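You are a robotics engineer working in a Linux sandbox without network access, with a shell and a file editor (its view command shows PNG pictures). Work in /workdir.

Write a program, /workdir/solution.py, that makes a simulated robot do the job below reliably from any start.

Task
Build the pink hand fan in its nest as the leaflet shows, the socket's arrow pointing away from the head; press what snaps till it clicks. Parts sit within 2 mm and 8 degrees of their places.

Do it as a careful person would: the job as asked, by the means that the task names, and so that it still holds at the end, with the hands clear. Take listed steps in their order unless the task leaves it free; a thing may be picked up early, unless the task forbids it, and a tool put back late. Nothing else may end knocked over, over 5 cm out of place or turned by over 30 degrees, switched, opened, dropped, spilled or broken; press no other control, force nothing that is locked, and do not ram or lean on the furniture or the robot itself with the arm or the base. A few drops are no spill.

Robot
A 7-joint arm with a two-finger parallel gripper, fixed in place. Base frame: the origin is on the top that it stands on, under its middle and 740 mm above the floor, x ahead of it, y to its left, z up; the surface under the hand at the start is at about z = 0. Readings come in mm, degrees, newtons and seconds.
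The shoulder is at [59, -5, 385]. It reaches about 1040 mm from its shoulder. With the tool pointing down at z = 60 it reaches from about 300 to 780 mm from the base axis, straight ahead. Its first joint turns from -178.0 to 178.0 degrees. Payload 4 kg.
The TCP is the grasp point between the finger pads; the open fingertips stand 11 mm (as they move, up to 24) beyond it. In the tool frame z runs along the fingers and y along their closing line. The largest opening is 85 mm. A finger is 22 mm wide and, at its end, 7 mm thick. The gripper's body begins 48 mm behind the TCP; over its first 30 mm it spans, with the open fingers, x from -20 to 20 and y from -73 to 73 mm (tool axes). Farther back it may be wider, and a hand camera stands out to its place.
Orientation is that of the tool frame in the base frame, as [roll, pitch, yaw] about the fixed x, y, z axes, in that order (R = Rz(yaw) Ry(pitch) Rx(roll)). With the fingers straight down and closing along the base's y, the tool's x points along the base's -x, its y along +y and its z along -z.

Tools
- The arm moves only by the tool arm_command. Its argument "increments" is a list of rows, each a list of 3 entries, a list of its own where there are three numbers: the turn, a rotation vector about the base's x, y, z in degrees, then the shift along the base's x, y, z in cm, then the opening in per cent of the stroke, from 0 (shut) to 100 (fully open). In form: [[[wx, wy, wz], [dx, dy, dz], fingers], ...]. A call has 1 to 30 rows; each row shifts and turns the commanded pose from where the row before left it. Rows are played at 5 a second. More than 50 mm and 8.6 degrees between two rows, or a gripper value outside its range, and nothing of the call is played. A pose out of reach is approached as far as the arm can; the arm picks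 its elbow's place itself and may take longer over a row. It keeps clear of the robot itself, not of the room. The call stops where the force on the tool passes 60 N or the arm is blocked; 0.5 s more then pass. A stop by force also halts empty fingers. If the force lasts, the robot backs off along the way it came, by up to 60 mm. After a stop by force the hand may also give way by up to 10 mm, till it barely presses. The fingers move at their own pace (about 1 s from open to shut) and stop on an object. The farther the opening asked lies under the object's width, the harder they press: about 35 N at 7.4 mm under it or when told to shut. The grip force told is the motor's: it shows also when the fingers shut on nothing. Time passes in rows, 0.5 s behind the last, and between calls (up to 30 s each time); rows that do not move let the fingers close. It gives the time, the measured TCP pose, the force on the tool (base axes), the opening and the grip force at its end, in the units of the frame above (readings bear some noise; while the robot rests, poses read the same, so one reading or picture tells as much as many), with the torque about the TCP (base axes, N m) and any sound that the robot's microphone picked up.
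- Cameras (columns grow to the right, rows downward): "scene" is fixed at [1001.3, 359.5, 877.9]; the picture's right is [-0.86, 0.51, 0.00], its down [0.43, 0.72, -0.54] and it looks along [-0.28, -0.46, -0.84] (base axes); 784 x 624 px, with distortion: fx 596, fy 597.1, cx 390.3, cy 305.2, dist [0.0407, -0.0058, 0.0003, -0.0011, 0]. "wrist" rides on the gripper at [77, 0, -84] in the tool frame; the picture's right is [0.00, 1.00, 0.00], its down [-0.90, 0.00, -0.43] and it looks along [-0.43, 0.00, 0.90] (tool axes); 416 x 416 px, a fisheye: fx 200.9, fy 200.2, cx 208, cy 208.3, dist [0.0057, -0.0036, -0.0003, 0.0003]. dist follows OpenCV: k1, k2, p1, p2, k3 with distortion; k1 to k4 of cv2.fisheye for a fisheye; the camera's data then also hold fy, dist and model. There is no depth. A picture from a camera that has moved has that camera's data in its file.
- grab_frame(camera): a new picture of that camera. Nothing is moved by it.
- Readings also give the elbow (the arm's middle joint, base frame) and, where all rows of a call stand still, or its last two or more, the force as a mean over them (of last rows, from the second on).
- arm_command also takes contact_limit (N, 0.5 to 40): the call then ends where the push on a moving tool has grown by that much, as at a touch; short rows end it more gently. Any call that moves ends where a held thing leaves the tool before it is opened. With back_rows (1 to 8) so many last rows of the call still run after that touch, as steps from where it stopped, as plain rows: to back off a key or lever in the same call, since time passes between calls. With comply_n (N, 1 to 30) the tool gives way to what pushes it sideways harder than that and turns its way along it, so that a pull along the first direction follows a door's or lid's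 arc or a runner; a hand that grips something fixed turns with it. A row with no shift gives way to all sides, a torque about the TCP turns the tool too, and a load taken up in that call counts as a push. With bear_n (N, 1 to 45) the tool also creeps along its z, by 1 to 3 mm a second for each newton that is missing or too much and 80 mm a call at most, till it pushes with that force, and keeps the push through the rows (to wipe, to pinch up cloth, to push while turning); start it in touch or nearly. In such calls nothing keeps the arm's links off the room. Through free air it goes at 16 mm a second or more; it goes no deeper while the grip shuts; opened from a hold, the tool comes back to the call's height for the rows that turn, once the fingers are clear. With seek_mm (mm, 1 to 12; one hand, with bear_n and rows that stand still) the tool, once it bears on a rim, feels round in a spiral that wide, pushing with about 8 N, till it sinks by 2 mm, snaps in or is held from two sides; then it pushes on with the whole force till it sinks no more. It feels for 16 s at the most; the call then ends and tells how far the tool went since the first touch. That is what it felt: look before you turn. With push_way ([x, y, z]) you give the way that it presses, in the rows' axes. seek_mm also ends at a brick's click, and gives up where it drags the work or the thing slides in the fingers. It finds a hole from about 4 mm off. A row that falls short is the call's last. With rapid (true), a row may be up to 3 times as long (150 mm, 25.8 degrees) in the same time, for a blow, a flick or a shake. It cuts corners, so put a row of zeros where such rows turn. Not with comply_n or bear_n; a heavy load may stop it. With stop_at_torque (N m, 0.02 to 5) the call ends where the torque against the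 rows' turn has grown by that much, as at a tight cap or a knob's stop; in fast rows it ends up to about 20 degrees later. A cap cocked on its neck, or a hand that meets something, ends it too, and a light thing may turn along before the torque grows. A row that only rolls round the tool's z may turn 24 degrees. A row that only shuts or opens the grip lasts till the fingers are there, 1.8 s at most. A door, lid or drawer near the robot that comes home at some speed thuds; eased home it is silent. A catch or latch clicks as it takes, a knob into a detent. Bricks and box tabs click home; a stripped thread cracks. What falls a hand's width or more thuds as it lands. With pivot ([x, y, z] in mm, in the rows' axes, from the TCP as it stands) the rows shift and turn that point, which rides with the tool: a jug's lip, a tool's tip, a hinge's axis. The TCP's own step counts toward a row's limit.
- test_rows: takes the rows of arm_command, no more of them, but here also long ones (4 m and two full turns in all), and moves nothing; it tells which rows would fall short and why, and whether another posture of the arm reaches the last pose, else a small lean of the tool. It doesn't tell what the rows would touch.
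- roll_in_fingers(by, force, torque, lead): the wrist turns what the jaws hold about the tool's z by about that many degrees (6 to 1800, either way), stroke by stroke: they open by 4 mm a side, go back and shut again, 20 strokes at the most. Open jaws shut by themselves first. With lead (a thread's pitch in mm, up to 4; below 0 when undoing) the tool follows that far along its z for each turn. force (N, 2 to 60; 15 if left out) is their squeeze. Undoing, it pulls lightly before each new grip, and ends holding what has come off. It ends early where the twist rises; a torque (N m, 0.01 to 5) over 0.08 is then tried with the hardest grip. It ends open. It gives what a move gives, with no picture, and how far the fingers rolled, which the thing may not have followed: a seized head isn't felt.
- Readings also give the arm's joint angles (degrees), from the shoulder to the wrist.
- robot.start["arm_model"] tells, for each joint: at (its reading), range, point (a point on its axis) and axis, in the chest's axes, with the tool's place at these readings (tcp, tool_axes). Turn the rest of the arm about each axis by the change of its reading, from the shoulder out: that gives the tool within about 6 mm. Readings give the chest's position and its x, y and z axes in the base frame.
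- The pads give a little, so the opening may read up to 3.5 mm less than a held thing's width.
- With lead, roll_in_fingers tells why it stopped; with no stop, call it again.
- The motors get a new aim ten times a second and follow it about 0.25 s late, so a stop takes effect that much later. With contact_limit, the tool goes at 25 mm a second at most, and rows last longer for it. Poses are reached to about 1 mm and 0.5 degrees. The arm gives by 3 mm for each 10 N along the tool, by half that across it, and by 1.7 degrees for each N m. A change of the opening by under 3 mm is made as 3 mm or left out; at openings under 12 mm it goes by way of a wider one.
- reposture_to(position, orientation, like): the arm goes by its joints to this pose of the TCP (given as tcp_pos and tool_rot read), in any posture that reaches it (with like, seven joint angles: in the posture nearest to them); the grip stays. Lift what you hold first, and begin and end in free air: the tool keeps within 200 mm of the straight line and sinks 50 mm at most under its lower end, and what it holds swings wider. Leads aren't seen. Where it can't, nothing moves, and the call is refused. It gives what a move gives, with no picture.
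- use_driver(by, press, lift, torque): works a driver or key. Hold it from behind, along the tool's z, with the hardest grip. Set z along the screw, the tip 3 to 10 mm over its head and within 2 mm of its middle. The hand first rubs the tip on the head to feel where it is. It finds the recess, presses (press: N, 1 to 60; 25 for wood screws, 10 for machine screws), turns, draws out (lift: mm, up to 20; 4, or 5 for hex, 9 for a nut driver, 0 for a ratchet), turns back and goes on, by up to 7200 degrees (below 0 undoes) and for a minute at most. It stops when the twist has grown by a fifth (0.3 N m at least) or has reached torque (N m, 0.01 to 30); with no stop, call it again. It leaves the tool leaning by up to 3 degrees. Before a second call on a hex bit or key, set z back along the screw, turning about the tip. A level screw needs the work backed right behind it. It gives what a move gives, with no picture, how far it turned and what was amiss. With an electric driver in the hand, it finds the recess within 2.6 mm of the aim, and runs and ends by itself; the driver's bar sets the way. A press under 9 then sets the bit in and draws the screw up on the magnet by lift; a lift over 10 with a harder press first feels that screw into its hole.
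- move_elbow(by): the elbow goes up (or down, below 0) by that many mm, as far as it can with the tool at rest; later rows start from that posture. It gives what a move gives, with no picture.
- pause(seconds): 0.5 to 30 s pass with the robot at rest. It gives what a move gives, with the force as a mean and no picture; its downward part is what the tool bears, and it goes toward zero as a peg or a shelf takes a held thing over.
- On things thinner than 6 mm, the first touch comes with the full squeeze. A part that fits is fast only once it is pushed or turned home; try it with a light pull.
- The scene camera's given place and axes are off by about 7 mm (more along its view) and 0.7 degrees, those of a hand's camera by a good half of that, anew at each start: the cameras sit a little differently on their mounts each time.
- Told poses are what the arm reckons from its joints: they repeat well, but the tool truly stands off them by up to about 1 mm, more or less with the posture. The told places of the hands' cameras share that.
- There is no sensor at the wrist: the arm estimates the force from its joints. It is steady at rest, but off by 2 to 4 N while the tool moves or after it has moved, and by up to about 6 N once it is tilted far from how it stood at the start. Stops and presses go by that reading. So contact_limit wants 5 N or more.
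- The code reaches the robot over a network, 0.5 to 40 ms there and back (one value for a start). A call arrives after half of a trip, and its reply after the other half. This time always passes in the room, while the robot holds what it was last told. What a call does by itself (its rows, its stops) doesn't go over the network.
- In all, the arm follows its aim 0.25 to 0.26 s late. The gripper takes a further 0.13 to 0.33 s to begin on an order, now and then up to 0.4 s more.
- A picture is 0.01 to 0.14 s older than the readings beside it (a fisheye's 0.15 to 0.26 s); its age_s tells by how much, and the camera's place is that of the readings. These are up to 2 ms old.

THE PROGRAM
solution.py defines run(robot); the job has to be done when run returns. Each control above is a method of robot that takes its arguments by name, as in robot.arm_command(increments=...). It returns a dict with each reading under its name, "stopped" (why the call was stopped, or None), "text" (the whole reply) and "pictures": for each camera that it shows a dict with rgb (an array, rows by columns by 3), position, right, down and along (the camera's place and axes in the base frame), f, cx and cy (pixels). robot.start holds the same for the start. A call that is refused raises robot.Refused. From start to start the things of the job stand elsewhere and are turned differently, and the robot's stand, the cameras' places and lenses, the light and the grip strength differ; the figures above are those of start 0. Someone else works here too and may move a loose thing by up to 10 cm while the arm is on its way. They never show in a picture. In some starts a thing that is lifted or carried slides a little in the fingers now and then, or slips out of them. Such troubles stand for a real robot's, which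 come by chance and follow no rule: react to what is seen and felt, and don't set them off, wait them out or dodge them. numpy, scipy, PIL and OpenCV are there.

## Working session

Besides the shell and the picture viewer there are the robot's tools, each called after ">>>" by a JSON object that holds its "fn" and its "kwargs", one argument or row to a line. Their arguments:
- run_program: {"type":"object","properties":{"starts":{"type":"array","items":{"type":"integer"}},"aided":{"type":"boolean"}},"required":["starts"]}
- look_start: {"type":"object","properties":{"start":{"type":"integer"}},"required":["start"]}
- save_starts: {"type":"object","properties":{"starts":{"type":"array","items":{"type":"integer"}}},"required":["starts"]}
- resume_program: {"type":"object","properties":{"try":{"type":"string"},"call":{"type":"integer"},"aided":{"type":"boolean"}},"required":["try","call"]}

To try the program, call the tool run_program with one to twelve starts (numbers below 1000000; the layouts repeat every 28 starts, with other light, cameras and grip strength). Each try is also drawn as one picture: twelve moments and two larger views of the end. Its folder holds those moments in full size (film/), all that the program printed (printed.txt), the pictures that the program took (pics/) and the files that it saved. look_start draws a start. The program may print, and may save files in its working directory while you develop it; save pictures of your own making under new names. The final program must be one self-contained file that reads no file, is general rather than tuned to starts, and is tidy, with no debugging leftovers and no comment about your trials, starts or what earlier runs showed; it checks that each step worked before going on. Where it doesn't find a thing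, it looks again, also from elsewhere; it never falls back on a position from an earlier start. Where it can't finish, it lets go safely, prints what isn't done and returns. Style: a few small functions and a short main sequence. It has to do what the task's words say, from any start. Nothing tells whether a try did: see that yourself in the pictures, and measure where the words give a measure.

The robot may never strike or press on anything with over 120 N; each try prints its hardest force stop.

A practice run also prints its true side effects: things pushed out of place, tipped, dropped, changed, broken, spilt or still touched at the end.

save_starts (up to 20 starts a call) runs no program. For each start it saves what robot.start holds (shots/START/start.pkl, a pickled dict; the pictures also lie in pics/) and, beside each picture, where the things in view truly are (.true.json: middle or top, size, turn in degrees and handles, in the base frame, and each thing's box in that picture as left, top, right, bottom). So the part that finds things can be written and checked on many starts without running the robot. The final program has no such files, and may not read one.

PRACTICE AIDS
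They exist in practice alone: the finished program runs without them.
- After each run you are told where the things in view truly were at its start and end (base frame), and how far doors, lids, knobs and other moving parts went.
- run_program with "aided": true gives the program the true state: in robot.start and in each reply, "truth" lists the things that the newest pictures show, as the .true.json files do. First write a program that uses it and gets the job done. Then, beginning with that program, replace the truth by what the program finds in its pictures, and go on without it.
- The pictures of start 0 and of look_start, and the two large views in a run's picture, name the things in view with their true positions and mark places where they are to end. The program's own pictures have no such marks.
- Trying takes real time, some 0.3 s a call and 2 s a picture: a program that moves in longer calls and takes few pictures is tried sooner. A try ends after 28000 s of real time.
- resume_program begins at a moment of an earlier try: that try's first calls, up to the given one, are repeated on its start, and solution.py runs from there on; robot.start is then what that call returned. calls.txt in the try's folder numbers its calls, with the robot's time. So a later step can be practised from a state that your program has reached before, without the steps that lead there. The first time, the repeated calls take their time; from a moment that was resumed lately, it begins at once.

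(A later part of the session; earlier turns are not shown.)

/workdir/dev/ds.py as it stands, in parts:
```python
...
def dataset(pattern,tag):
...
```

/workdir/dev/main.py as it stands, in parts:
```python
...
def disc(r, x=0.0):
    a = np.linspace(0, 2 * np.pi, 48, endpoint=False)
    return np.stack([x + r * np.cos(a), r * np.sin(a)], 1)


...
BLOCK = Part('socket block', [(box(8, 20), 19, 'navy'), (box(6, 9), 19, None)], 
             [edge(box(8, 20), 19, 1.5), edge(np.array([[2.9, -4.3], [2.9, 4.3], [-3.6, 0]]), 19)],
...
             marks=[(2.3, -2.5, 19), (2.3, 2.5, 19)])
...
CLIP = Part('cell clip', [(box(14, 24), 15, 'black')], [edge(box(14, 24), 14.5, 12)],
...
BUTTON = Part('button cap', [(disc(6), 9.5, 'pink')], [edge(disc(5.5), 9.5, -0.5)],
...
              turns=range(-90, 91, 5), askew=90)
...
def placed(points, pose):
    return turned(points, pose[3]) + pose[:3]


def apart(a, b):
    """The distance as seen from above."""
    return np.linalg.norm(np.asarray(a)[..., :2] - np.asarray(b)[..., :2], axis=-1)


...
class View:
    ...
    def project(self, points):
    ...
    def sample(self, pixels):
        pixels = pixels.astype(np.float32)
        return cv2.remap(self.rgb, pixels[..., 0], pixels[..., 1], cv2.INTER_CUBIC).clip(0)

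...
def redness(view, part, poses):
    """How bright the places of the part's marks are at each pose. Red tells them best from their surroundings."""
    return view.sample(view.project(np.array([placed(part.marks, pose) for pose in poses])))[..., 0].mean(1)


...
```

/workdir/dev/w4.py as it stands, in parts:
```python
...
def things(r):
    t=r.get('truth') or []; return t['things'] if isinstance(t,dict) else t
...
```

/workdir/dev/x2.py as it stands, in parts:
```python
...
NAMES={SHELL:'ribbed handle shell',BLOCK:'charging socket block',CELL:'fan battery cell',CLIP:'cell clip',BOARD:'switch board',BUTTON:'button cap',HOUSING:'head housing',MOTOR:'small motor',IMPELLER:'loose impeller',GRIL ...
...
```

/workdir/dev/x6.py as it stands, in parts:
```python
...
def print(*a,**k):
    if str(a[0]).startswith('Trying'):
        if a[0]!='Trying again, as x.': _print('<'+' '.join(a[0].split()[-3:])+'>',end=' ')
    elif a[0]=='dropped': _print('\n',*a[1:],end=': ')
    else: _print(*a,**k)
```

```bash
cd /workdir && cat > /tmp/m.py <<'E'
exec(open('dev/ds.py').read())
import collections
R=collections.defaultdict(list)
for pat in ('037','039'):
  for run,o,n,part,tp,mk in dataset(pat,'fit'):
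    if part not in (CLIP,BUTTON,BLOCK) or n[3] is None or tp is None or apart(n[3],tp)>9 or n[2]<0.35: continue
    t=things(o)[NAMES[part]]; v=mk(); p=n[3]
    key=(part.name,int(round(t['tilt']/90)*90),'tray' if p[2] else 'table')
    ex=0
    if part is BLOCK: ex=redness(v,part,[p])[0]
    if part is BUTTON:
        c=v.sample(v.project(placed(np.c_[disc(1.2),np.full(48,10.5)],p)[None]))[...,0].mean(); r=v.sample(v.project(placed(np.c_[disc(4),np.full(48,10.5)],p)[None]))[...,0]; ex=c/r.mean()*100
    R[key].append((round(float(n[2]),2),round(ex)))
for k in sorted(R): print(k,sorted(set(R[k]))[:24])
E
python /tmp/m.py; grep -E "switch board" runs/039_start2/log.txt | head -8 | cut -c1-140;  grep -E "cell clip" runs/039_start16/log.txt | head -24 | cut -c1-140; grep -E "display cap|front ring" runs/039_start10/log.txt | grep -E "odd|case" | cut -c1-150
```

```text
('button cap', 0, 'table') [(0.52, 118), (0.63, 116), (0.66, 115), (0.78, 116), (0.93, 108)]
('button cap', 0, 'tray') [(0.67, 108), (0.75, 111), (0.78, 105), (0.91, 112)]
('button cap', 90, 'table') [(0.46, 115), (0.52, 106), (0.53, 108), (0.54, 108), (0.54, 109), (0.55, 110), (0.56, 111), (0.58, 107), (0.58, 108), (0.58, 111), (0.59, 110), (0.59, 115), (0.6, 106), (0.6, 111), (0.61, 107), (0.61, 111), (0.61, 112), (0.63, 108), (0.64, 105), (0.66, 108), (0.68, 107), (0.72, 106), (0.74, 113), (0.77, 103)]
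('button cap', 90, 'tray') [(0.75, 109), (0.76, 107)]
('button cap', 180, 'table') [(0.56, 103), (0.6, 102), (0.61, 86), (0.63, 77), (0.63, 91), (0.66, 110), (0.67, 112), (0.68, 91), (0.69, 80), (0.69, 97), (0.71, 114), (0.75, 59)]
('cell clip', 0, 'table') [(0.54, 0), (0.55, 0), (0.61, 0), (0.66, 0), (0.72, 0), (0.77, 0), (0.84, 0), (0.85, 0), (0.89, 0)]
('cell clip', 0, 'tray') [(0.7, 0), (0.74, 0), (0.76, 0), (0.79, 0), (0.81, 0), (0.82, 0), (0.83, 0)]
('cell clip', 90, 'table') [(0.36, 0), (0.37, 0), (0.38, 0), (0.39, 0), (0.41, 0), (0.42, 0), (0.43, 0), (0.44, 0), (0.45, 0), (0.47, 0), (0.48, 0), (0.49, 0), (0.5, 0), (0.51, 0), (0.52, 0), (0.53, 0), (0.57, 0), (0.58, 0), (0.59, 0), (0.61, 0), (0.62, 0), (0.64, 0), (0.65, 0), (0.66, 0)]
('cell clip', 180, 'table') [(0.61, 0), (0.66, 0), (0.67, 0), (0.68, 0), (0.69, 0), (0.7, 0), (0.72, 0)]
('cell clip', 180, 'tray') [(0.59, 0), (0.76, 0)]
('socket block', 0, 'table') [(0.61, 181), (0.66, 184), (0.67, 171), (0.72, 179), (0.72, 220), (0.76, 174), (0.78, 184)]
('socket block', 0, 'tray') [(0.7, 216), (0.75, 162), (0.77, 161), (0.82, 155), (0.82, 179), (0.87, 157), (0.87, 179), (0.87, 187), (0.88, 171)]
('socket block', 90, 'table') [(0.36, 82), (0.36, 120), (0.38, 69), (0.38, 94), (0.39, 54), (0.4, 62), (0.41, 51), (0.42, 57), (0.43, 58), (0.45, 52), (0.48, 56), (0.48, 64), (0.49, 81), (0.51, 59), (0.51, 94), (0.52, 67), (0.53, 57)]
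('socket block', 90, 'tray') [(0.35, 57), (0.37, 49), (0.38, 80), (0.39, 85), (0.45, 65), (0.5, 50), (0.52, 38), (0.54, 52)]
('socket block', 180, 'table') [(0.42, 50)]
 401 candidate switch board 0.71 [605.5 -229.3 4.00 -81.90]
 403 fit switch board 0.70 [605.3 -229.8 4.00 98.36]
 405 odd grasp switch board [0.18 -0.04 7.88] 23.50
 408 fit switch board 0.70 [605.2 -229.7 4.00 97.20]
 410 odd grasp switch board [0.51 0.11 7.78] 23.90
 413 fit switch board 0.71 [605.3 -229.5 4.00 98.23]
 415 odd grasp switch board [2.93 -0.58 7.08] 23.50
 418 fit switch board 0.71 [605.2 -229.9 4.00 98.35]
 178 candidate cell clip 0.79 [612.3 -248.8 4.00 -88.14]
 178 candidate cell clip 0.48 [565.6 -58.78 0.00 -84.40]
 178 candidate cell clip 0.42 [712.7 216.9 4.00 -78.02]
 180 fit cell clip 0.83 [612.6 -248.6 4.00 90.96]
 183 grasp cell clip [-0.00 0.09 -0.05] 24.00 [0.10 -0.50 0.00]
 189 fit cell clip 0.00 [665.0 -85.02 0.00 90.00]
 189 odd strays cell clip
 195 candidate cell clip 0.45 [712.6 216.8 4.00 -78.50]
 195 candidate cell clip 0.45 [564.9 -58.01 0.00 -82.80]
 197 fit cell clip 0.35 [711.9 218.7 4.00 105.2]
 197 odd strays cell clip
 199 fit cell clip 0.39 [561.1 -24.11 0.00 90.76]
 199 odd strays cell clip
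 205 candidate cell clip 0.55 [565.7 -58.37 0.00 -85.68]
 205 candidate cell clip 0.37 [712.0 219.6 4.00 69.45]
 207 fit cell clip 0.33 [558.6 -26.92 0.00 89.10]
 207 odd strays cell clip
 209 fit cell clip 0.35 [713.6 218.5 4.00 99.51]
 209 odd strays cell clip [713.6 218.5 4.00 99.51 14.00 24.00]
 209 case cell clip True 90 [713.6 218.5 4.00 99.51] [642.0 -223.0 11.00]
 211 odd grasp cell clip [1.44 0.22 3.15] 36.40
 214 fit cell clip 0.38 [711.6 221.6 4.00 87.87]
 214 odd strays cell clip
 220 candidate cell clip 0.43 [713.2 216.7 4.00 -79.04]
 797 odd strays display cap
 805 case display cap True 0 [620.9 344.1 4.00 90.00] [621.0 344.0 8.00]
 807 odd grasp display cap [0.34 -0.29 5.94] 36.00
 810 odd strays display cap [620.9 344.1 4.00 45.00 21.21 21.21] [620.8 344.3 4.00 90.00 24.00 24.00]
 810 case display cap False 0 [620.9 344.1 4.00 45.00] [621.0 344.0 8.00]
 823 case display cap True 0 [505.0 45.50 0.00 270.0] [505.0 46.00 4.00]
 846 odd strays front ring
 854 case front ring True 0 [591.8 238.6 4.00 90.00] [592.0 239.0 9.00]
```

```bash
cd /workdir && wc -l dev/main.py && sed -n 1,330p dev/main.py
```

```text
997 dev/main.py
"""Builds the hand fan in its nest, in the order of the leaflet.

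Lengths are in mm, angles in degrees. A part's own frame has its origin under its middle, x towards
the fan's head and z up; the nest's frame is that of the seated handle shell, at table height.
A pose of a thing is [x, y, z, yaw]. A pose of the hand is [x, y, z, yaw, lean], taken at the TCP:
yaw is the side on which the camera rides, and a positive lean lowers the camera.
"""
from dataclasses import dataclass, replace
from itertools import product

import cv2
import numpy as np
from scipy.optimize import least_squares
from scipy.spatial.transform import Rotation as Rot

SHOULDER = np.array([60.0, 0.0, 385.0])
WRIST_TO_TCP = 309.5
WRIST_RANGE = (252.0, 724.0)   # distances from shoulder to wrist at which the arm works well
STROKE = 85.0
CAMERA_AHEAD = 77.0            # from the TCP along the tool's x
TRAY_FLOOR = 4.0
HIGH_Z = 370.0                 # TCP height at which the hand passes over the leaflet
LOOK_Z = 90.0                  # TCP height at which open fingertips clear the whole fan
LOOSE_TOP = 38.0               # height of the nest's cradle and of the loose parts, but for the housing
HEAD_X = 96.5                  # from the middle of the shell to the axis of the head


class Failed(Exception):
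    """A step did not work."""


class Missed(Failed):
    """A try did not work, but another may."""


class Lost(Missed):
    """The part has left the hand."""


# ---------------------------------------------------------------- shapes and parts

def disc(r, x=0.0):
    a = np.linspace(0, 2 * np.pi, 48, endpoint=False)
    return np.stack([x + r * np.cos(a), r * np.sin(a)], 1)


def box(length, width, x=0.0, y=0.0, r=0.0):
    a = np.radians(np.linspace(0, 90, 7) + 90 * np.arange(4)[:, None])
    corners = np.array([[1, 1], [-1, 1], [-1, -1], [1, -1]]) * [length / 2 - r, width / 2 - r]
    return (corners[:, None] + r * np.stack([np.cos(a), np.sin(a)], -1)).reshape(-1, 2) + [x, y]


def edge(shape, top, foot=None, hole=False, where=None):
    """Points on a wall's outline as rows of x, y, normal x, normal y, top z and foot z."""
    ring = np.vstack([shape, shape[:1]])
    run = np.r_[0, np.cumsum(np.linalg.norm(np.diff(ring, axis=0), axis=1))]
    n = int(np.clip(run[-1] / 1.5, 32, 160))

    def at(s):
        return np.stack([np.interp(s, run, c) for c in ring.T], 1)

    s = (np.arange(n) + 0.5) * run[-1] / n
    along = at(s + 0.6) - at(s - 0.6)
    size = np.linalg.norm(along, axis=1)
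    normal = along[:, ::-1] / size[:, None] * ([-1, 1] if hole else [1, -1])
    rows = np.column_stack([at(s), normal, np.full(n, top), np.full(n, top if foot is None else foot)])
    return rows[(size > 1.17) & (True if where is None else where(*at(s).T))]


def roller_edge(length, r):
    """The outline of a cylinder that lies along x."""
    rows = edge(box(length, 2 * r), r)
    rows[:, 4:] += np.sqrt(np.maximum(r * r - rows[:, 1:2] ** 2, 0))
    return rows


@dataclass(eq=False)
class Part:
    name: str
    patches: list           # how it looks from above: (outline, height, colours), the first being its body
    edges: list             # outlines for the fine fit
    width: float = 0.0      # between the fingers
    grip: float = 0.0       # height of the fingertips when it is held for fitting
    low: float = 0.0        # the lowest that the fingertips may go beside it
    seat: tuple = ()        # x and z of its origin in the nest
    height: float = 0.0
    period: int = 0         # it looks the same after this turn; 0 if it is round
    marks: tuple = ()       # bright points that show which way it faces
    around: str = 'tray navy table'
    snaps: bool = False
    firm: bool = False      # it sits firmly enough in the fingers to be pushed home with them
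    slide: float = 0.0      # the way that it sinks by itself, where the fingers can't follow
    spare: float = 4.0      # how far the fingers may open at its seat
    lean: int = 0           # the most that the hand may lean while fitting it
    turns: tuple = (0,)     # the yaws of the hand against the part with which it may be fitted
    askew: int = 15         # the most that the fingers may stand askew when they only fetch it
    ledge: bool = False     # the fingertips are set down on it, at the height of the grip
    feel: tuple = ()        # the gap and the height at which the fingertips rest on it, unless shut on its top
    setback: float = 0.0    # how far behind it the hand stands to look at it
    sure: float = 0.45      # how well it has to show on the table, after a fall, to be taken as upright
    fallen: bool = False    # this is no more than the rough outline of a part that lies anyhow
    host: 'Part' = None     # the part in which it is seated, unless that is the nest

    @property
    def faces(self):
        """Whether it matters which way it is turned."""
        return bool(self.period or self.marks)

    @property
    def flat(self):
        return self.height < radius(self)

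    @property
    def colour(self):
        return self.patches[0][2].split()[0]


HANDLE = box(120, 40, r=6)
ROUND = dict(turns=range(-90, 91, 5), askew=90, setback=CAMERA_AHEAD)
NEST = Part('nest', [(box(220, 90, 31.5), 12, 'grey'), (box(130, 54), 12, 'black')],
            [edge(box(220.3, 90.6, 31.5), 8, where=lambda x, y: x > -55),
             edge(disc(28.6, HEAD_X), 19.5, 8, hole=True),
             edge(box(200, 53.6), 25, 8, where=lambda x, y: abs(x) < 33)], period=360)
SHELL = Part('handle shell', [(HANDLE, 13, 'pink')],
             [edge(HANDLE, 13, where=lambda x, y: abs(y) > 10)],
             width=40, grip=3, low=1.5, feel=(31, 13), seat=(0, 25), height=13, period=360, lean=20,
             marks=[(x, s * y, 12) for x, y in ((-36, 14.5), (9, 16.5)) for s in (-1, 1)])
BLOCK = Part('socket block', [(box(8, 20), 19, 'navy'), (box(6, 9), 19, None)], 
             [edge(box(8, 20), 19, 1.5), edge(np.array([[2.9, -4.3], [2.9, 4.3], [-3.6, 0]]), 19)],
             width=20, grip=13.5, low=3, host=SHELL, seat=(-53.3, 26.5), height=19, period=360, around='tray table', sure=0.6,
             marks=[(2.3, -2.5, 19), (2.3, 2.5, 19)])
CELL = Part('battery cell', [(box(65, 18), 9, 'teal')], [roller_edge(65, 9)],
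            width=17.7, grip=4.5, low=4, host=SHELL, seat=(-13.5, 26.3), height=18, period=180, slide=7.8, setback=45,
            around='tray navy table black')
CLIP = Part('cell clip', [(box(14, 24), 15, 'black')], [edge(box(14, 24), 14.5, 12)],
            width=24, grip=8.5, low=3, host=SHELL, seat=(-13.6, 32.5), height=15, period=180, snaps=True, firm=True, sure=0.77)
BOARD = Part('switch board', [(box(23, 31), 1.6, 'green table brass'), (box(13, 13), 8, 'grey brass')],
             [edge(box(23, 31), 1.2, -0.5), edge(box(12, 12), 6.8)],
             width=12, grip=3.6, low=3, host=SHELL, seat=(34.2, 34.3), height=11, period=180, feel=(16, 4.2))
BUTTON = Part('button cap', [(disc(6), 9.5, 'pink')], [edge(disc(5.5), 9.5, -0.5)],
              width=11.7, grip=4, low=2, host=SHELL, seat=(34.2, 41.5), height=11, snaps=True, firm=True, sure=0.78,
              turns=range(-90, 91, 5), askew=90)
HOUSING = Part('head housing', [(disc(27.9), 54, 'pink'), (disc(17), 54, None)],
               [edge(disc(24), 50, hole=True), edge(disc(10.6), 28),
                edge(box(40, 15.2, -30), 37.5, where=lambda x, y: abs(x + 37) < 3)],
               width=55, grip=41, low=39.5, feel=(46, 54), seat=(HEAD_X, 8), height=54, lean=12,
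               turns=(-90, 90), askew=90, setback=CAMERA_AHEAD,
               marks=[(x, y, 37.5) for x in (-44, -41, -38) for y in np.arange(-8, 8.5)])
MOTOR = Part('motor', [(disc(7.7), 22, 'grey pink'), (disc(3), 22, None)], [edge(disc(7.5), 22)],
             width=15.8, grip=14.5, low=8, host=HOUSING, seat=(HEAD_X, 25.7), height=29, slide=5.3, spare=1.7,
             **ROUND)
IMPELLER = Part('impeller', [(disc(21), 9, 'grey black'), (disc(9), 9, 'grey')], [edge(disc(6.1), 17)],
                width=13.5, grip=8.5, low=9.5, ledge=True, host=HOUSING, seat=(HEAD_X, 40), height=17, snaps=True, firm=True, **ROUND)
GRILLE = Part('front grille', [(disc(26), 4, 'pink grey'), (disc(22), 4, 'tray navy table grey black'), (disc(15), 4, None), (disc(12.4), 8, 'pink')],
              [edge(disc(23), 4, hole=True), edge(disc(12.4), 8)],
              width=24.2, grip=4, low=4.5, ledge=True, feel=(16, 8), host=HOUSING, seat=(HEAD_X, 58), height=8, **ROUND)
CAP = Part('display cap', [(disc(12), 7, 'black')], [edge(disc(12), 7, 4)],
           width=23.8, grip=3.5, low=2, host=GRILLE, seat=(HEAD_X, 61), height=8, snaps=True, **ROUND)
RING = Part('front ring', [(disc(29.5), 9, 'grey'), (disc(23), 9, 'tray navy table black')],
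            [edge(disc(28.1), 10)],
            width=56.8, grip=6.5, low=6.5, feel=(46, 10), host=HOUSING, seat=(HEAD_X, 58.5), height=10, snaps=True, **ROUND)
COVER = Part('handle cover', [(HANDLE, 16, 'pink')], [edge(box(116, 38.7, 1, r=6), 16, where=lambda x, y: x < 50), edge(disc(6.5, 34.2), 16, hole=True)],
             width=40, grip=8, low=6.5, host=SHELL, seat=(-0.4, 33), height=18, period=360, lean=12, snaps=True, firm=True,
             marks=[(-34.2, 0, 18)])
STEPS = [SHELL, BLOCK, CELL, CLIP, BOARD, BUTTON, HOUSING, MOTOR, IMPELLER, GRILLE, CAP, RING, COVER]

TABLE = np.array([60.0, 85.0, 77.0])
COLOURS = {
    'table': [TABLE, (40, 60, 55), (80, 108, 98)],
    'tray': [(48, 114, 182), (75, 135, 205), (105, 155, 220), (28, 85, 140)],
    'pink': [(245, 190, 192), (200, 150, 153), (120, 85, 87), (128, 100, 118), (60, 38, 41), (225, 205, 208)],
    'navy': [(42, 72, 128), (20, 43, 90), (62, 90, 150)],
    'teal': [(45, 160, 152), (25, 125, 118)],
    'green': [(55, 110, 65), (34, 78, 47)],
    'black': [(64, 66, 69), (36, 37, 39)],
    'grey': [(145, 149, 157), (102, 109, 123), (122, 128, 126), (215, 220, 222)],
    'brass': [(215, 180, 70), (150, 130, 80)],
}


def wrap(angle, period=360):
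    return (angle + period / 2) % period - period / 2


def turned(points, yaw):
    """Points turned about the z axis."""
    points = np.array(points, float)
    c, s = np.cos(np.radians(yaw)), np.sin(np.radians(yaw))
    points[..., :2] = points[..., :2] @ [[c, s], [-s, c]]
    return points


def placed(points, pose):
    return turned(points, pose[3]) + pose[:3]


def apart(a, b):
    """The distance as seen from above."""
    return np.linalg.norm(np.asarray(a)[..., :2] - np.asarray(b)[..., :2], axis=-1)


def radius(part):
    return np.linalg.norm(part.patches[0][0], axis=1).max()


def hand_rotation(yaw, lean):
    return Rot.from_euler('xyz', [180, lean, yaw], degrees=True)


def tip_length(gap):
    """How far the fingertips stand beyond the TCP."""
    return np.interp(gap, [12.5, 26, 42.2, 53, 64.4, 75, 85], [23.8, 23.6, 21.9, 20.1, 17.5, 14.5, 10.8])


# ---------------------------------------------------------------- seeing

def colour_features(rgb):
    r, g, b = np.log(np.moveaxis(np.asarray(rgb, np.float32), -1, 0) + 12)
    return np.stack([r - g, 1.3 * (b - g), 0.45 * g], -1)


PALETTE = colour_features([c for shades in COLOURS.values() for c in shades])
PALETTE_NAMES = np.array([name for name, shades in COLOURS.items() for _ in shades])


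def white_balance(rgb):
    """Gains that bring the green table top to its known colour."""
    pixels = cv2.blur(rgb, (3, 3)).reshape(-1, 3).astype(float)
    r, g, b = pixels.T
    return TABLE / np.median(pixels[(g > 1.15 * r) & (g < 2 * r) & (g > 0.98 * b) & (g < 1.5 * b) & (g > 25)], 0)


class View:
    """A picture, the camera that took it and, for the wrist camera, the hand that is in its way."""

    def __init__(self, picture, reading=None, mount=np.zeros(6), gains=None):
        self.picture, self.reading = picture, reading
        self.gains = white_balance(picture['rgb']) if gains is None else gains
        self.rgb = (picture['rgb'] * self.gains).astype(np.float32)
        self.given = Rot.from_matrix(np.array([picture[k] for k in ('right', 'down', 'along')], float).T)
        self.remount(mount)

    def remount(self, mount):
        """Corrects the camera's place by a turn and a shift in its own axes."""
        self.origin = self.picture['position'] + self.given.apply(mount[3:])
        self.axes = (self.given * Rot.from_rotvec(mount[:3], degrees=True)).as_matrix()

    def project(self, points):
        x, y, z = np.moveaxis((points - self.origin) @ self.axes, -1, 0)
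        p, k = self.picture, self.picture['dist']
        if p['model'] == 'fisheye':
            r = np.hypot(x, y) + 1e-9
            t = np.arctan2(r, z)
            scale = t * np.polyval([*k[3::-1], 1], t * t) / r
        else:
            z = np.maximum(z, 0.7 * np.hypot(x, y))
            scale = np.polyval([k[1], k[0], 1], (x * x + y * y) / z ** 2) / z
        return np.stack([p['cx'] + p['f'] * x * scale, p['cy'] + p['fy'] * y * scale], -1)

    def shows(self, points):
        """Which points are in the picture and not behind the fingers."""
        h, w = self.rgb.shape[:2]
        off = self.project(points) - [w / 2, h / 2]
        if self.reading is None:
            return np.all(abs(off) < [w / 2 - 2, h / 2 - 2], -1)
        seen = np.linalg.norm(off, axis=-1) < w / 2 - 4
        tool = Rot.from_euler('xyz', self.reading['tool_rot'], degrees=True).as_matrix()
        eye, ray = (self.origin - self.reading['tcp_pos']) @ tool, (points - self.origin) @ tool
        gap = self.reading['finger_gap']
        for face in (11, -11):
            share = (face - eye[0]) / np.minimum(ray[..., 0], -1e-6)
            _, y, z = np.moveaxis(eye + np.minimum(share, 1)[..., None] * ray, -1, 0)
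            seen &= (share > 1) | (z > tip_length(gap) + 3) | ((abs(y) < gap / 2 - 2) & (z > -30))
        return seen

    def sample(self, pixels):
        pixels = pixels.astype(np.float32)
        return cv2.remap(self.rgb, pixels[..., 0], pixels[..., 1], cv2.INTER_CUBIC).clip(0)

    def colours(self, points):
        """The names of the colours at a grid of points."""
        features = colour_features(self.sample(self.project(points)))
        nearest = np.argmax(features @ PALETTE.T - 0.5 * (PALETTE ** 2).sum(1), -1)
        return np.where(self.shows(points), PALETTE_NAMES[nearest], '')


def grid(centre, z, half, step):
    a = np.arange(-int(half / step), int(half / step) + 1) * step
    return np.stack(np.broadcast_arrays(centre[0] + a, centre[1] + a[:, None], z), -1)


def stencil(part, yaw, slant, half, step):
    """Masks of a part from above, each with the colours that belong there.

    What lies 1 mm under the top of its body is seen shifted by slant.
    """
    top = part.patches[0][1]

    def fill(shape, heights, grow):
        points = np.vstack([turned(shape, yaw) + (top - z) * slant for z in heights])
        mask = np.zeros((2 * half + 1,) * 2, np.uint8)
        cv2.fillConvexPoly(mask, cv2.convexHull(np.int32((points / step + half) * 16)), 1, shift=4)
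        kernel = cv2.getStructuringElement(cv2.MORPH_ELLIPSE, (2 * abs(grow) + 1,) * 2)
        return (cv2.dilate if grow > 0 else cv2.erode)(mask, kernel) > 0

    body = part.patches[0][0]
    masks = [(fill(body, (0, top), 4) & ~fill(body, (0, top), 1), part.around)]
    for shape, z, colours in part.patches:
        masks = [(mask & ~fill(shape, [z], 0), names) for mask, names in masks] + [(fill(shape, [z], -1), colours)]
    return [(np.float32(mask / max(mask.sum(), 1)), colours) for mask, colours in masks if colours]


def match(view, part, centre, spread, step=1.0):
    """The likeliest pose of an upright part within radius of centre, and its score from 0 to 1."""
    top = part.patches[0][1]
    slant = (view.origin[:2] - centre[:2]) / view.origin[2]
    half = int((radius(part) + top * np.linalg.norm(slant)) / step) + 6
    points = grid(centre, TRAY_FLOOR + top, spread + half * step, step)
    names = view.colours(points)
    maps = {colours: np.float32(np.isin(names, colours.split())) for _, colours in stencil(part, 0, slant, half, step)}
    best = 0.0, None
    for yaw in range(0, max(part.period, 1), 6 if half * step > 45 else 10):
        score = cv2.blur(np.prod([cv2.matchTemplate(maps[colours], mask, cv2.TM_CCORR)
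                                  for mask, colours in stencil(part, yaw, slant, half, step)], 0), (3, 3))
        i, j = np.unravel_index(score.argmax(), score.shape)
        if score[i, j] > best[0]:
            best = score[i, j], np.array([*points[i + half, j + half, :2], 0, yaw])
    return best
```

```bash
cd /workdir && sed -n 330,660p dev/main.py
```

```text
def surroundings(view, part, pose):
    """The colours all round a part."""
    rim = edge(*part.patches[0][:2])
    return view.colours(placed(np.column_stack([rim[:, :2] + 5 * rim[:, 2:4], rim[:, 4]]), pose)[None])


def floor_height(view, part, pose):
    """The height of what a part lies on: a tray, the cell's dark rest or the table."""
    names = surroundings(view, part, pose)
    if np.isin(names, ['tray', 'navy']).mean() > 0.4:
        return TRAY_FLOOR
    return 3.0 if part is CELL and (names == 'black').mean() > 0.2 else 0.0


def edge_points(view, rows, pose):
    """The outline as this view sees it: a wall that faces the camera ends at its foot."""
    points = placed(rows[:, [0, 1, 4]], pose)
    normals = turned(rows[:, 2:4], pose[3])
    facing = ((view.origin - points)[:, :2] * normals).sum(1) > 0
    points[facing, 2] = pose[2] + rows[facing, 5]
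    return points, np.column_stack([normals, 0 * facing])


def measure_edge(view, rows, pose, reach):
    """Finds an outline within reach pixels: its points in the part's frame, the pixels and their normals."""
    points, normals = edge_points(view, rows, pose)
    seen = view.shows(points) & view.shows(points + 2 * normals)
    if seen.sum() < 3:
        return np.zeros((0, 3)), np.zeros((0, 2)), np.zeros((0, 2))
    points, normals = points[seen], normals[seen]
    pixels = view.project(points)
    along = view.project(points + 0.1 * turned(normals, 90)) - pixels
    along /= np.linalg.norm(along, axis=1, keepdims=True)
    across = turned(along, 90)
    offsets = np.arange(-reach - 1.5, reach + 1.6, 0.25)
    lines = pixels[:, None] + offsets[:, None] * across[:, None]
    profiles = sum(view.sample(lines + k * along[:, None]) ** 1.5 for k in (-1, 0, 1))
    contrast = np.median(profiles[:, offsets < -1].mean(1) - profiles[:, offsets > 1].mean(1), 0)
    slope = (profiles[:, :-6] - profiles[:, 6:]) @ contrast
    offsets = offsets[3:-3]
    i = np.argmax((slope * np.exp(-0.5 * (offsets / (reach + 1)) ** 2))[:, 1:-1], 1) + 1
    before, peak, after = (slope[np.arange(len(i)), i + k] for k in (-1, 0, 1))
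    shift = offsets[i] + 0.25 * np.clip(0.5 * (before - after) / np.minimum(before - 2 * peak + after, -1e-6), -2, 2)
    good = (peak > 0.2 * np.median(abs(peak))) & (abs(shift) < reach + 0.3)
    own = turned(points - pose[:3], -pose[3])
    return own[good], (pixels + shift[:, None] * across)[good], across[good]


def refine(views, part, pose, free=(0, 1, 3), mount=None, reaches=(5, 3, 2, 1.5)):
    """Fits a part's edges in the views, and the camera's mount too if one is given.

    Returns the pose, the mount and the share of the edges that was found where it belongs.
    """
    pose, free = np.array(pose, float), list(free)
    extra = 0 if mount is None else 6

    def unpack(d):
        moved = pose.copy()
        moved[free] += d[:len(free)]
        if extra:
            for view in views:
                view.remount(mount + d[-6:])
        return moved

    def misfit(d):
        moved = unpack(d)
        return np.concatenate([((view.project(placed(own, moved)) - pixels) * across).sum(1) - d[len(free)]
                               for view, (own, pixels, across) in found] + [0.05 * d[:len(free) + 1]]
                              + ([(mount + d[-6:]) * [1, 1, 1, .1, .1, .1]] if extra else []))

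    for reach in reaches:
        found = [(view, measure_edge(view, rows, pose, reach)) for view in views for rows in part.edges]
        fit = least_squares(misfit, np.zeros(len(free) + 1 + extra), loss='cauchy', f_scale=reach / 5)
        pose = unpack(fit.x)
        mount = mount + fit.x[-6:] if extra else None
    count = sum(len(own) for _, (own, _, _) in found)
    shown = sum(view.shows(edge_points(view, rows, pose)[0]).sum() for view in views for rows in part.edges)
    return pose, mount, (abs(fit.fun[:count]) < 0.7).sum() / max(shown, 10)


def redness(view, part, poses):
    """How bright the places of the part's marks are at each pose. Red tells them best from their surroundings."""
    return view.sample(view.project(np.array([placed(part.marks, pose) for pose in poses])))[..., 0].mean(1)


def has_hole(view, pose):
    """Tells the cover from the shell, which has the same outline."""
    red = view.sample(view.project(placed([[[34, 0, 15], [-34, 0, 15]]], pose)))[0, :, 0]
    return red.min() < 0.45 * red.max()


def locate(view, part, centre, spread, yaw, step=1.0):
    """How well an upright loose part shows near centre, from 0 to 1, and its exact pose.

    Of the yaws at which the part looks the same, it takes the one nearest yaw.
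    """
    score, pose = match(view, part, centre, spread, step)
    if score < 0.4:
        return 0.0, pose
    pose[2:] = floor_height(view, part, pose), pose[3] if part.period else yaw
    if part is HOUSING:
        pose = refine([view], part, pose, (0, 1), reaches=(3, 3, 2))[0]
        pose[3] = np.argmax(redness(view, part, [[*pose[:3], turn] for turn in range(360)]))
    fits = [refine([view], part, pose + [0, 0, 0, turn], (0, 1, 3) if part.faces else (0, 1),
                   reaches=(5 if part.period else 3, 3, 2, 2, 1.5)) for turn in (0, 180)[:1 + (part.period == 360)]]
    pose, _, share = max(fits, key=lambda fit: fit[2] * redness(view, part, [fit[0]])[0]) if part.marks else fits[0]
    pose[3] = yaw + wrap(pose[3] - yaw, part.period or 360)
    if part in (SHELL, COVER) and has_hole(view, pose) != (part is COVER):
        return 0.0, pose
    return score * share, pose


def candidates(views, part, need):
    """The likeliest poses of an upright part in overview pictures."""
    found = [locate(view, part, view.origin[:2] + offset, 62, 0, 1.25)
             for view, offset in product(views, product((-120, 0, 120), repeat=2))]
    best = []
    for quality, pose in sorted(found, key=lambda f: -f[0]):
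        if quality > need and all(apart(pose, other) > 15 for other in best):
            note('candidate', part.name, quality, pose)
            best.append(pose)
    return best[:3]


def lumps(view, part, centre, spread, nest):
    """The outlines of the patches that have a part's colour and about its size. The nest's plate is left out."""
    size, thickness = max(2 * radius(part), part.height), min(part.width, part.height)
    points = grid(centre, 2 + thickness / 2, spread + size, 1)
    names = view.colours(points)
    plate = np.all(abs(turned(points - nest[:3], -nest[3]) - [31.5, 0, 0]) < [113, 48, 99], -1) & (names == 'grey')
    own = cv2.morphologyEx(np.uint8((names == part.colour) & ~plate), cv2.MORPH_OPEN, np.ones((2, 2)), anchor=(1, 1))
    own = cv2.morphologyEx(own, cv2.MORPH_CLOSE, np.ones((2 * int(size / 10) + 1,) * 2))
    for blob in cv2.findContours(own, cv2.RETR_EXTERNAL, cv2.CHAIN_APPROX_SIMPLE)[0]:
        width, length = sorted(cv2.minAreaRect(blob)[1])
        if 0.6 * size < length < 1.3 * size + 4 and width > 0.6 * thickness:
            yield points[0, 0, :2] - 1 + cv2.convexHull(blob)[:, 0]


def rough_shape(view, part, outline, liked):
    """A box round an outline and its pose, so turned that there is room for the fingers at its sides."""
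    thickness = min(part.width, part.height)
    options = []
    for yaw, aside in product(liked + np.arange(-90, 90, 7.5), (0, -6, 6)):
        own = turned(outline, -yaw)
        length, width = np.ptp(own, axis=0)
        pose = np.array([*turned((own.min(0) + own.max(0)) / 2 + [aside, 0], yaw), 0, yaw])
        feet = list(product((-13, -6, 0, 6, 13), width / 2 + np.array([4, 9, 15]), [8]))
        names = view.colours(placed(np.vstack([feet, np.multiply(feet, [1, -1, 1])]), pose)[None])
        room = max(np.mean(names == 'table'), np.mean(names == 'tray'))
        narrow = np.log(length / width) * (-1 if part.flat and not part.period else 1)
        options.append((room + 0.25 * narrow - 0.01 * abs(aside) - 0.0015 * abs(yaw - liked) - 0.4 * length * width / cv2.contourArea(np.float32(outline)) - (width > 70),
                        length, width, pose))
    _, length, width, pose = max(options, key=lambda option: option[0])
    grip = max(thickness / 2 - 10, 1.5)
    shape = replace(part, patches=[(box(length, width), thickness, part.colour)], width=width, grip=grip, low=grip,
                    height=max(length, part.height), period=180, askew=15, ledge=False, setback=CAMERA_AHEAD, fallen=True)
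    pose[2] = floor_height(view, shape, pose)
    return shape, pose


def find_trays(view):
    """The middles of the blue trays."""
    points = grid((400, 0), TRAY_FLOOR, 750, 4)
    blue = cv2.morphologyEx(np.uint8(view.colours(points) == 'tray'), cv2.MORPH_OPEN, np.ones((3, 3)))
    blobs = cv2.findContours(blue, cv2.RETR_EXTERNAL, cv2.CHAIN_APPROX_SIMPLE)[0]
    boxes = [cv2.minAreaRect(blob) for blob in blobs if 20000 < 16 * cv2.contourArea(blob) < 80000]
    return [points[0, 0, :2] + 4 * np.array(middle) for middle, size, _ in boxes if 4 * max(size) < 310]


# ---------------------------------------------------------------- moving

def bearing(point):
    return np.degrees(np.arctan2(point[1] - SHOULDER[1], point[0] - SHOULDER[0]))


def reachable(pose, margin=0, shifts=0):
    """Whether the arm reaches a hand pose, or that pose with each of the shifts."""
    wrist = shifts + pose[:3] - hand_rotation(*pose[3:]).apply([0, 0, WRIST_TO_TCP])
    distance = np.linalg.norm(wrist - SHOULDER, axis=-1)
    return (WRIST_RANGE[0] + margin < distance) & (distance < WRIST_RANGE[1] - margin)


def within_reach(pose, margin=0):
    """The nearest hand pose on the same bearing that the arm reaches."""
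    pose = np.array(pose, float)
    step = turned([-5 if np.linalg.norm(pose[:2]) > 500 else 5, 0], bearing(pose))
    for _ in range(60):
        if not reachable(pose, margin):
            pose[:2] += step
    return pose


def hand_at(tip, yaw, lean, gap):
    """The hand's pose that puts the middle of the fingertips at tip."""
    return np.array([*(tip - hand_rotation(yaw, lean).apply([0, 0, tip_length(gap)])), yaw, lean])


def raised(pose, by=0.0, to=None):
    return np.array([*pose[:2], pose[2] + by if to is None else to, *pose[3:]])


def hand_for(pose, hold):
    """The hand's pose that puts a part at pose; hold is the hand's pose in the part's frame."""
    return np.array([*placed(hold[:3], pose), pose[3] + hold[3], hold[4]])


def stance(part, poses, turns, most_lean, setback=0.0):
    """The least leaning hold with which the hand reaches a part at all those poses, or None."""
    def twist(turn):
        return max(abs(wrap(pose[3] + turn - bearing(pose))) for pose in poses)

    def cost(option):
        askew = abs(wrap(option[0], 180)) * (2.5 if part.period else 0.02)
        return abs(option[1]) + askew + 40 * (abs(option[0]) > 90) + 0.002 * twist(option[0])

    turns = [turn + half for turn in turns for half in (0, 180) if twist(turn + half) <= 175]
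    for turn, lean in sorted(product(turns, range(-most_lean, most_lean + 1, 2)), key=cost):
        height = max(part.grip, part.low + 11 * abs(np.sin(np.radians(lean)))) if lean else part.grip
        hold = hand_at(turned([-setback, 0, height], turn), turn, lean, part.width)
        if all(reachable(raised(hand_for(pose, hold), up)) for pose in poses for up in (0, 100)):
            return hold


def any_stance(part, pose, setback=0.0):
    hold = stance(part, [pose], range(-part.askew, part.askew + 1, 5), 32, setback)
    if hold is None:
        raise Failed(f'the {part.name} is out of reach')
    return hold


class Arm:
    """Moves the hand through poses. It keeps track of what the arm was last told, as rows are relative."""

    def __init__(self, robot):
        self.robot, self.reading = robot, robot.start
        self.gap = robot.start['finger_gap']
        self.mount, self.gains, self.home, self.clicked = np.zeros(6), None, None, False
        self.resync()

    @property
    def tcp(self):
        return np.array(self.reading['tcp_pos'], float)

    @property
    def rotation(self):
        return Rot.from_euler('xyz', self.reading['tool_rot'], degrees=True)

    @property
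    def tip(self):
        return self.tcp + self.rotation.apply([0, 0, tip_length(self.reading['finger_gap'])])

    def resync(self):
        self.aim, self.aim_rotation, self.moves = self.tcp, self.rotation, 1
        _, lean, yaw = self.reading['tool_rot']
        wrist = bearing(self.tcp) + self.reading['joint angles'][6]
        self.pose = np.array([*self.tcp, wrist + wrap(yaw - wrist), lean])

    def rows_to(self, goal, step):
        goal = np.array(goal, float)
        goal[3] = bearing(goal) + wrap(goal[3] - bearing(goal))
        way = goal - self.pose
        count = int(np.ceil(max(np.linalg.norm(way[:3]) / step, np.linalg.norm(way[3:]) / 7.5, 1)))
        for pose in np.linspace(self.pose, goal, count + 1)[1:]:
            rotation = hand_rotation(*pose[3:])
            turn, shift = (rotation * self.aim_rotation.inv()).as_rotvec(degrees=True), (pose[:3] - self.aim) / 10
            split = int(max(np.linalg.norm(turn) / 8.5, np.linalg.norm(shift) / 4.9)) + 1
            yield from [[(turn / split).tolist(), (shift / split).tolist(), self.opening]] * split
            self.aim, self.aim_rotation = pose[:3], rotation
        self.pose = goal

    @property
    def opening(self):
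        return float(np.clip(100 * self.gap / STROKE, 0, 100))

    def move(self, *path, step=40.0, rest=0, **options):
        """Plays a path of hand poses and finger gaps. Returns False if it was stopped on the way."""
        rows, still = [], [[0, 0, 0], [0, 0, 0]]
        for item in path:
            if np.ndim(item):
                rows += self.rows_to(item, step)
            else:
                self.gap = item
                rows.append(still + [self.opening])
        rows += [still + [self.opening]] * rest
        for i in range(0, len(rows), 30):
            self.reading = self.robot.arm_command(increments=rows[i:i + 30], **options)
            self.clicked |= 'snap' in self.reading['text'].partition('heard')[2]
            if self.reading['stopped'] or 'out of reach' in self.reading['text']:
                self.resync()
                return False
        if not options and any(np.ndim(item) for item in path):
            self.moves = min(self.moves + 1, 6)
            self.aim = self.aim + (self.tcp - self.aim) / self.moves
            slip = (self.rotation * self.aim_rotation.inv()).as_rotvec()
            self.aim_rotation = Rot.from_rotvec(slip / self.moves) * self.aim_rotation
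        return True

    def travel(self, goal, height=LOOK_Z, gap=None, step=40, rest=3):
        """Goes up, across at that height or more, and down to goal."""
        height = max(height, goal[2], self.pose[2])
        path = [raised(self.pose, to=height)] if height > self.pose[2] + 2 else []
        path += [] if gap is None else [gap]
        path += [within_reach(raised(goal, to=height))] + ([goal] if goal[2] < height else [])
        return self.move(*path, step=step, rest=rest)

    def touch(self, goal, force=7):
        """Goes slowly to goal till it meets that force."""
        self.move(goal, step=4, contact_limit=force)

    def push(self, force):
        """Pushes down on what the hand touches. It aims a little inwards, as the arm gives outwards."""
        give = 0.8 * force + 6
        self.touch(self.pose + [*turned([-0.2 * give, 0], bearing(self.pose)), -give, 0, 0], force)

    def seek(self, force):
        """Feels round for the seat with what the hand holds, and pushes it in."""
        self.move(rest=3, bear_n=force, seek_mm=3, push_way=[0, 0, -1])
        self.resync()

    def swing_to(self, point):
        """Goes high above a point, with little twisting of the wrist."""
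        self.move(within_reach(raised(self.pose, to=max(HIGH_Z, self.pose[2]))))
        twist = np.clip(self.pose[3] - bearing(self.pose), -165, 165)
        self.move(within_reach([*point[:2], HIGH_Z, bearing(point) + twist, 0], margin=30))

    def unwind(self):
        """Takes the posture with the elbow up and the wrist least twisted, high above its home."""
        self.swing_to(self.home)
        yaw, turn = self.home[3], bearing(self.tcp)
        self.reading = self.robot.reposture_to(position=self.tcp.tolist(), orientation=[180, 0, wrap(yaw)],
```

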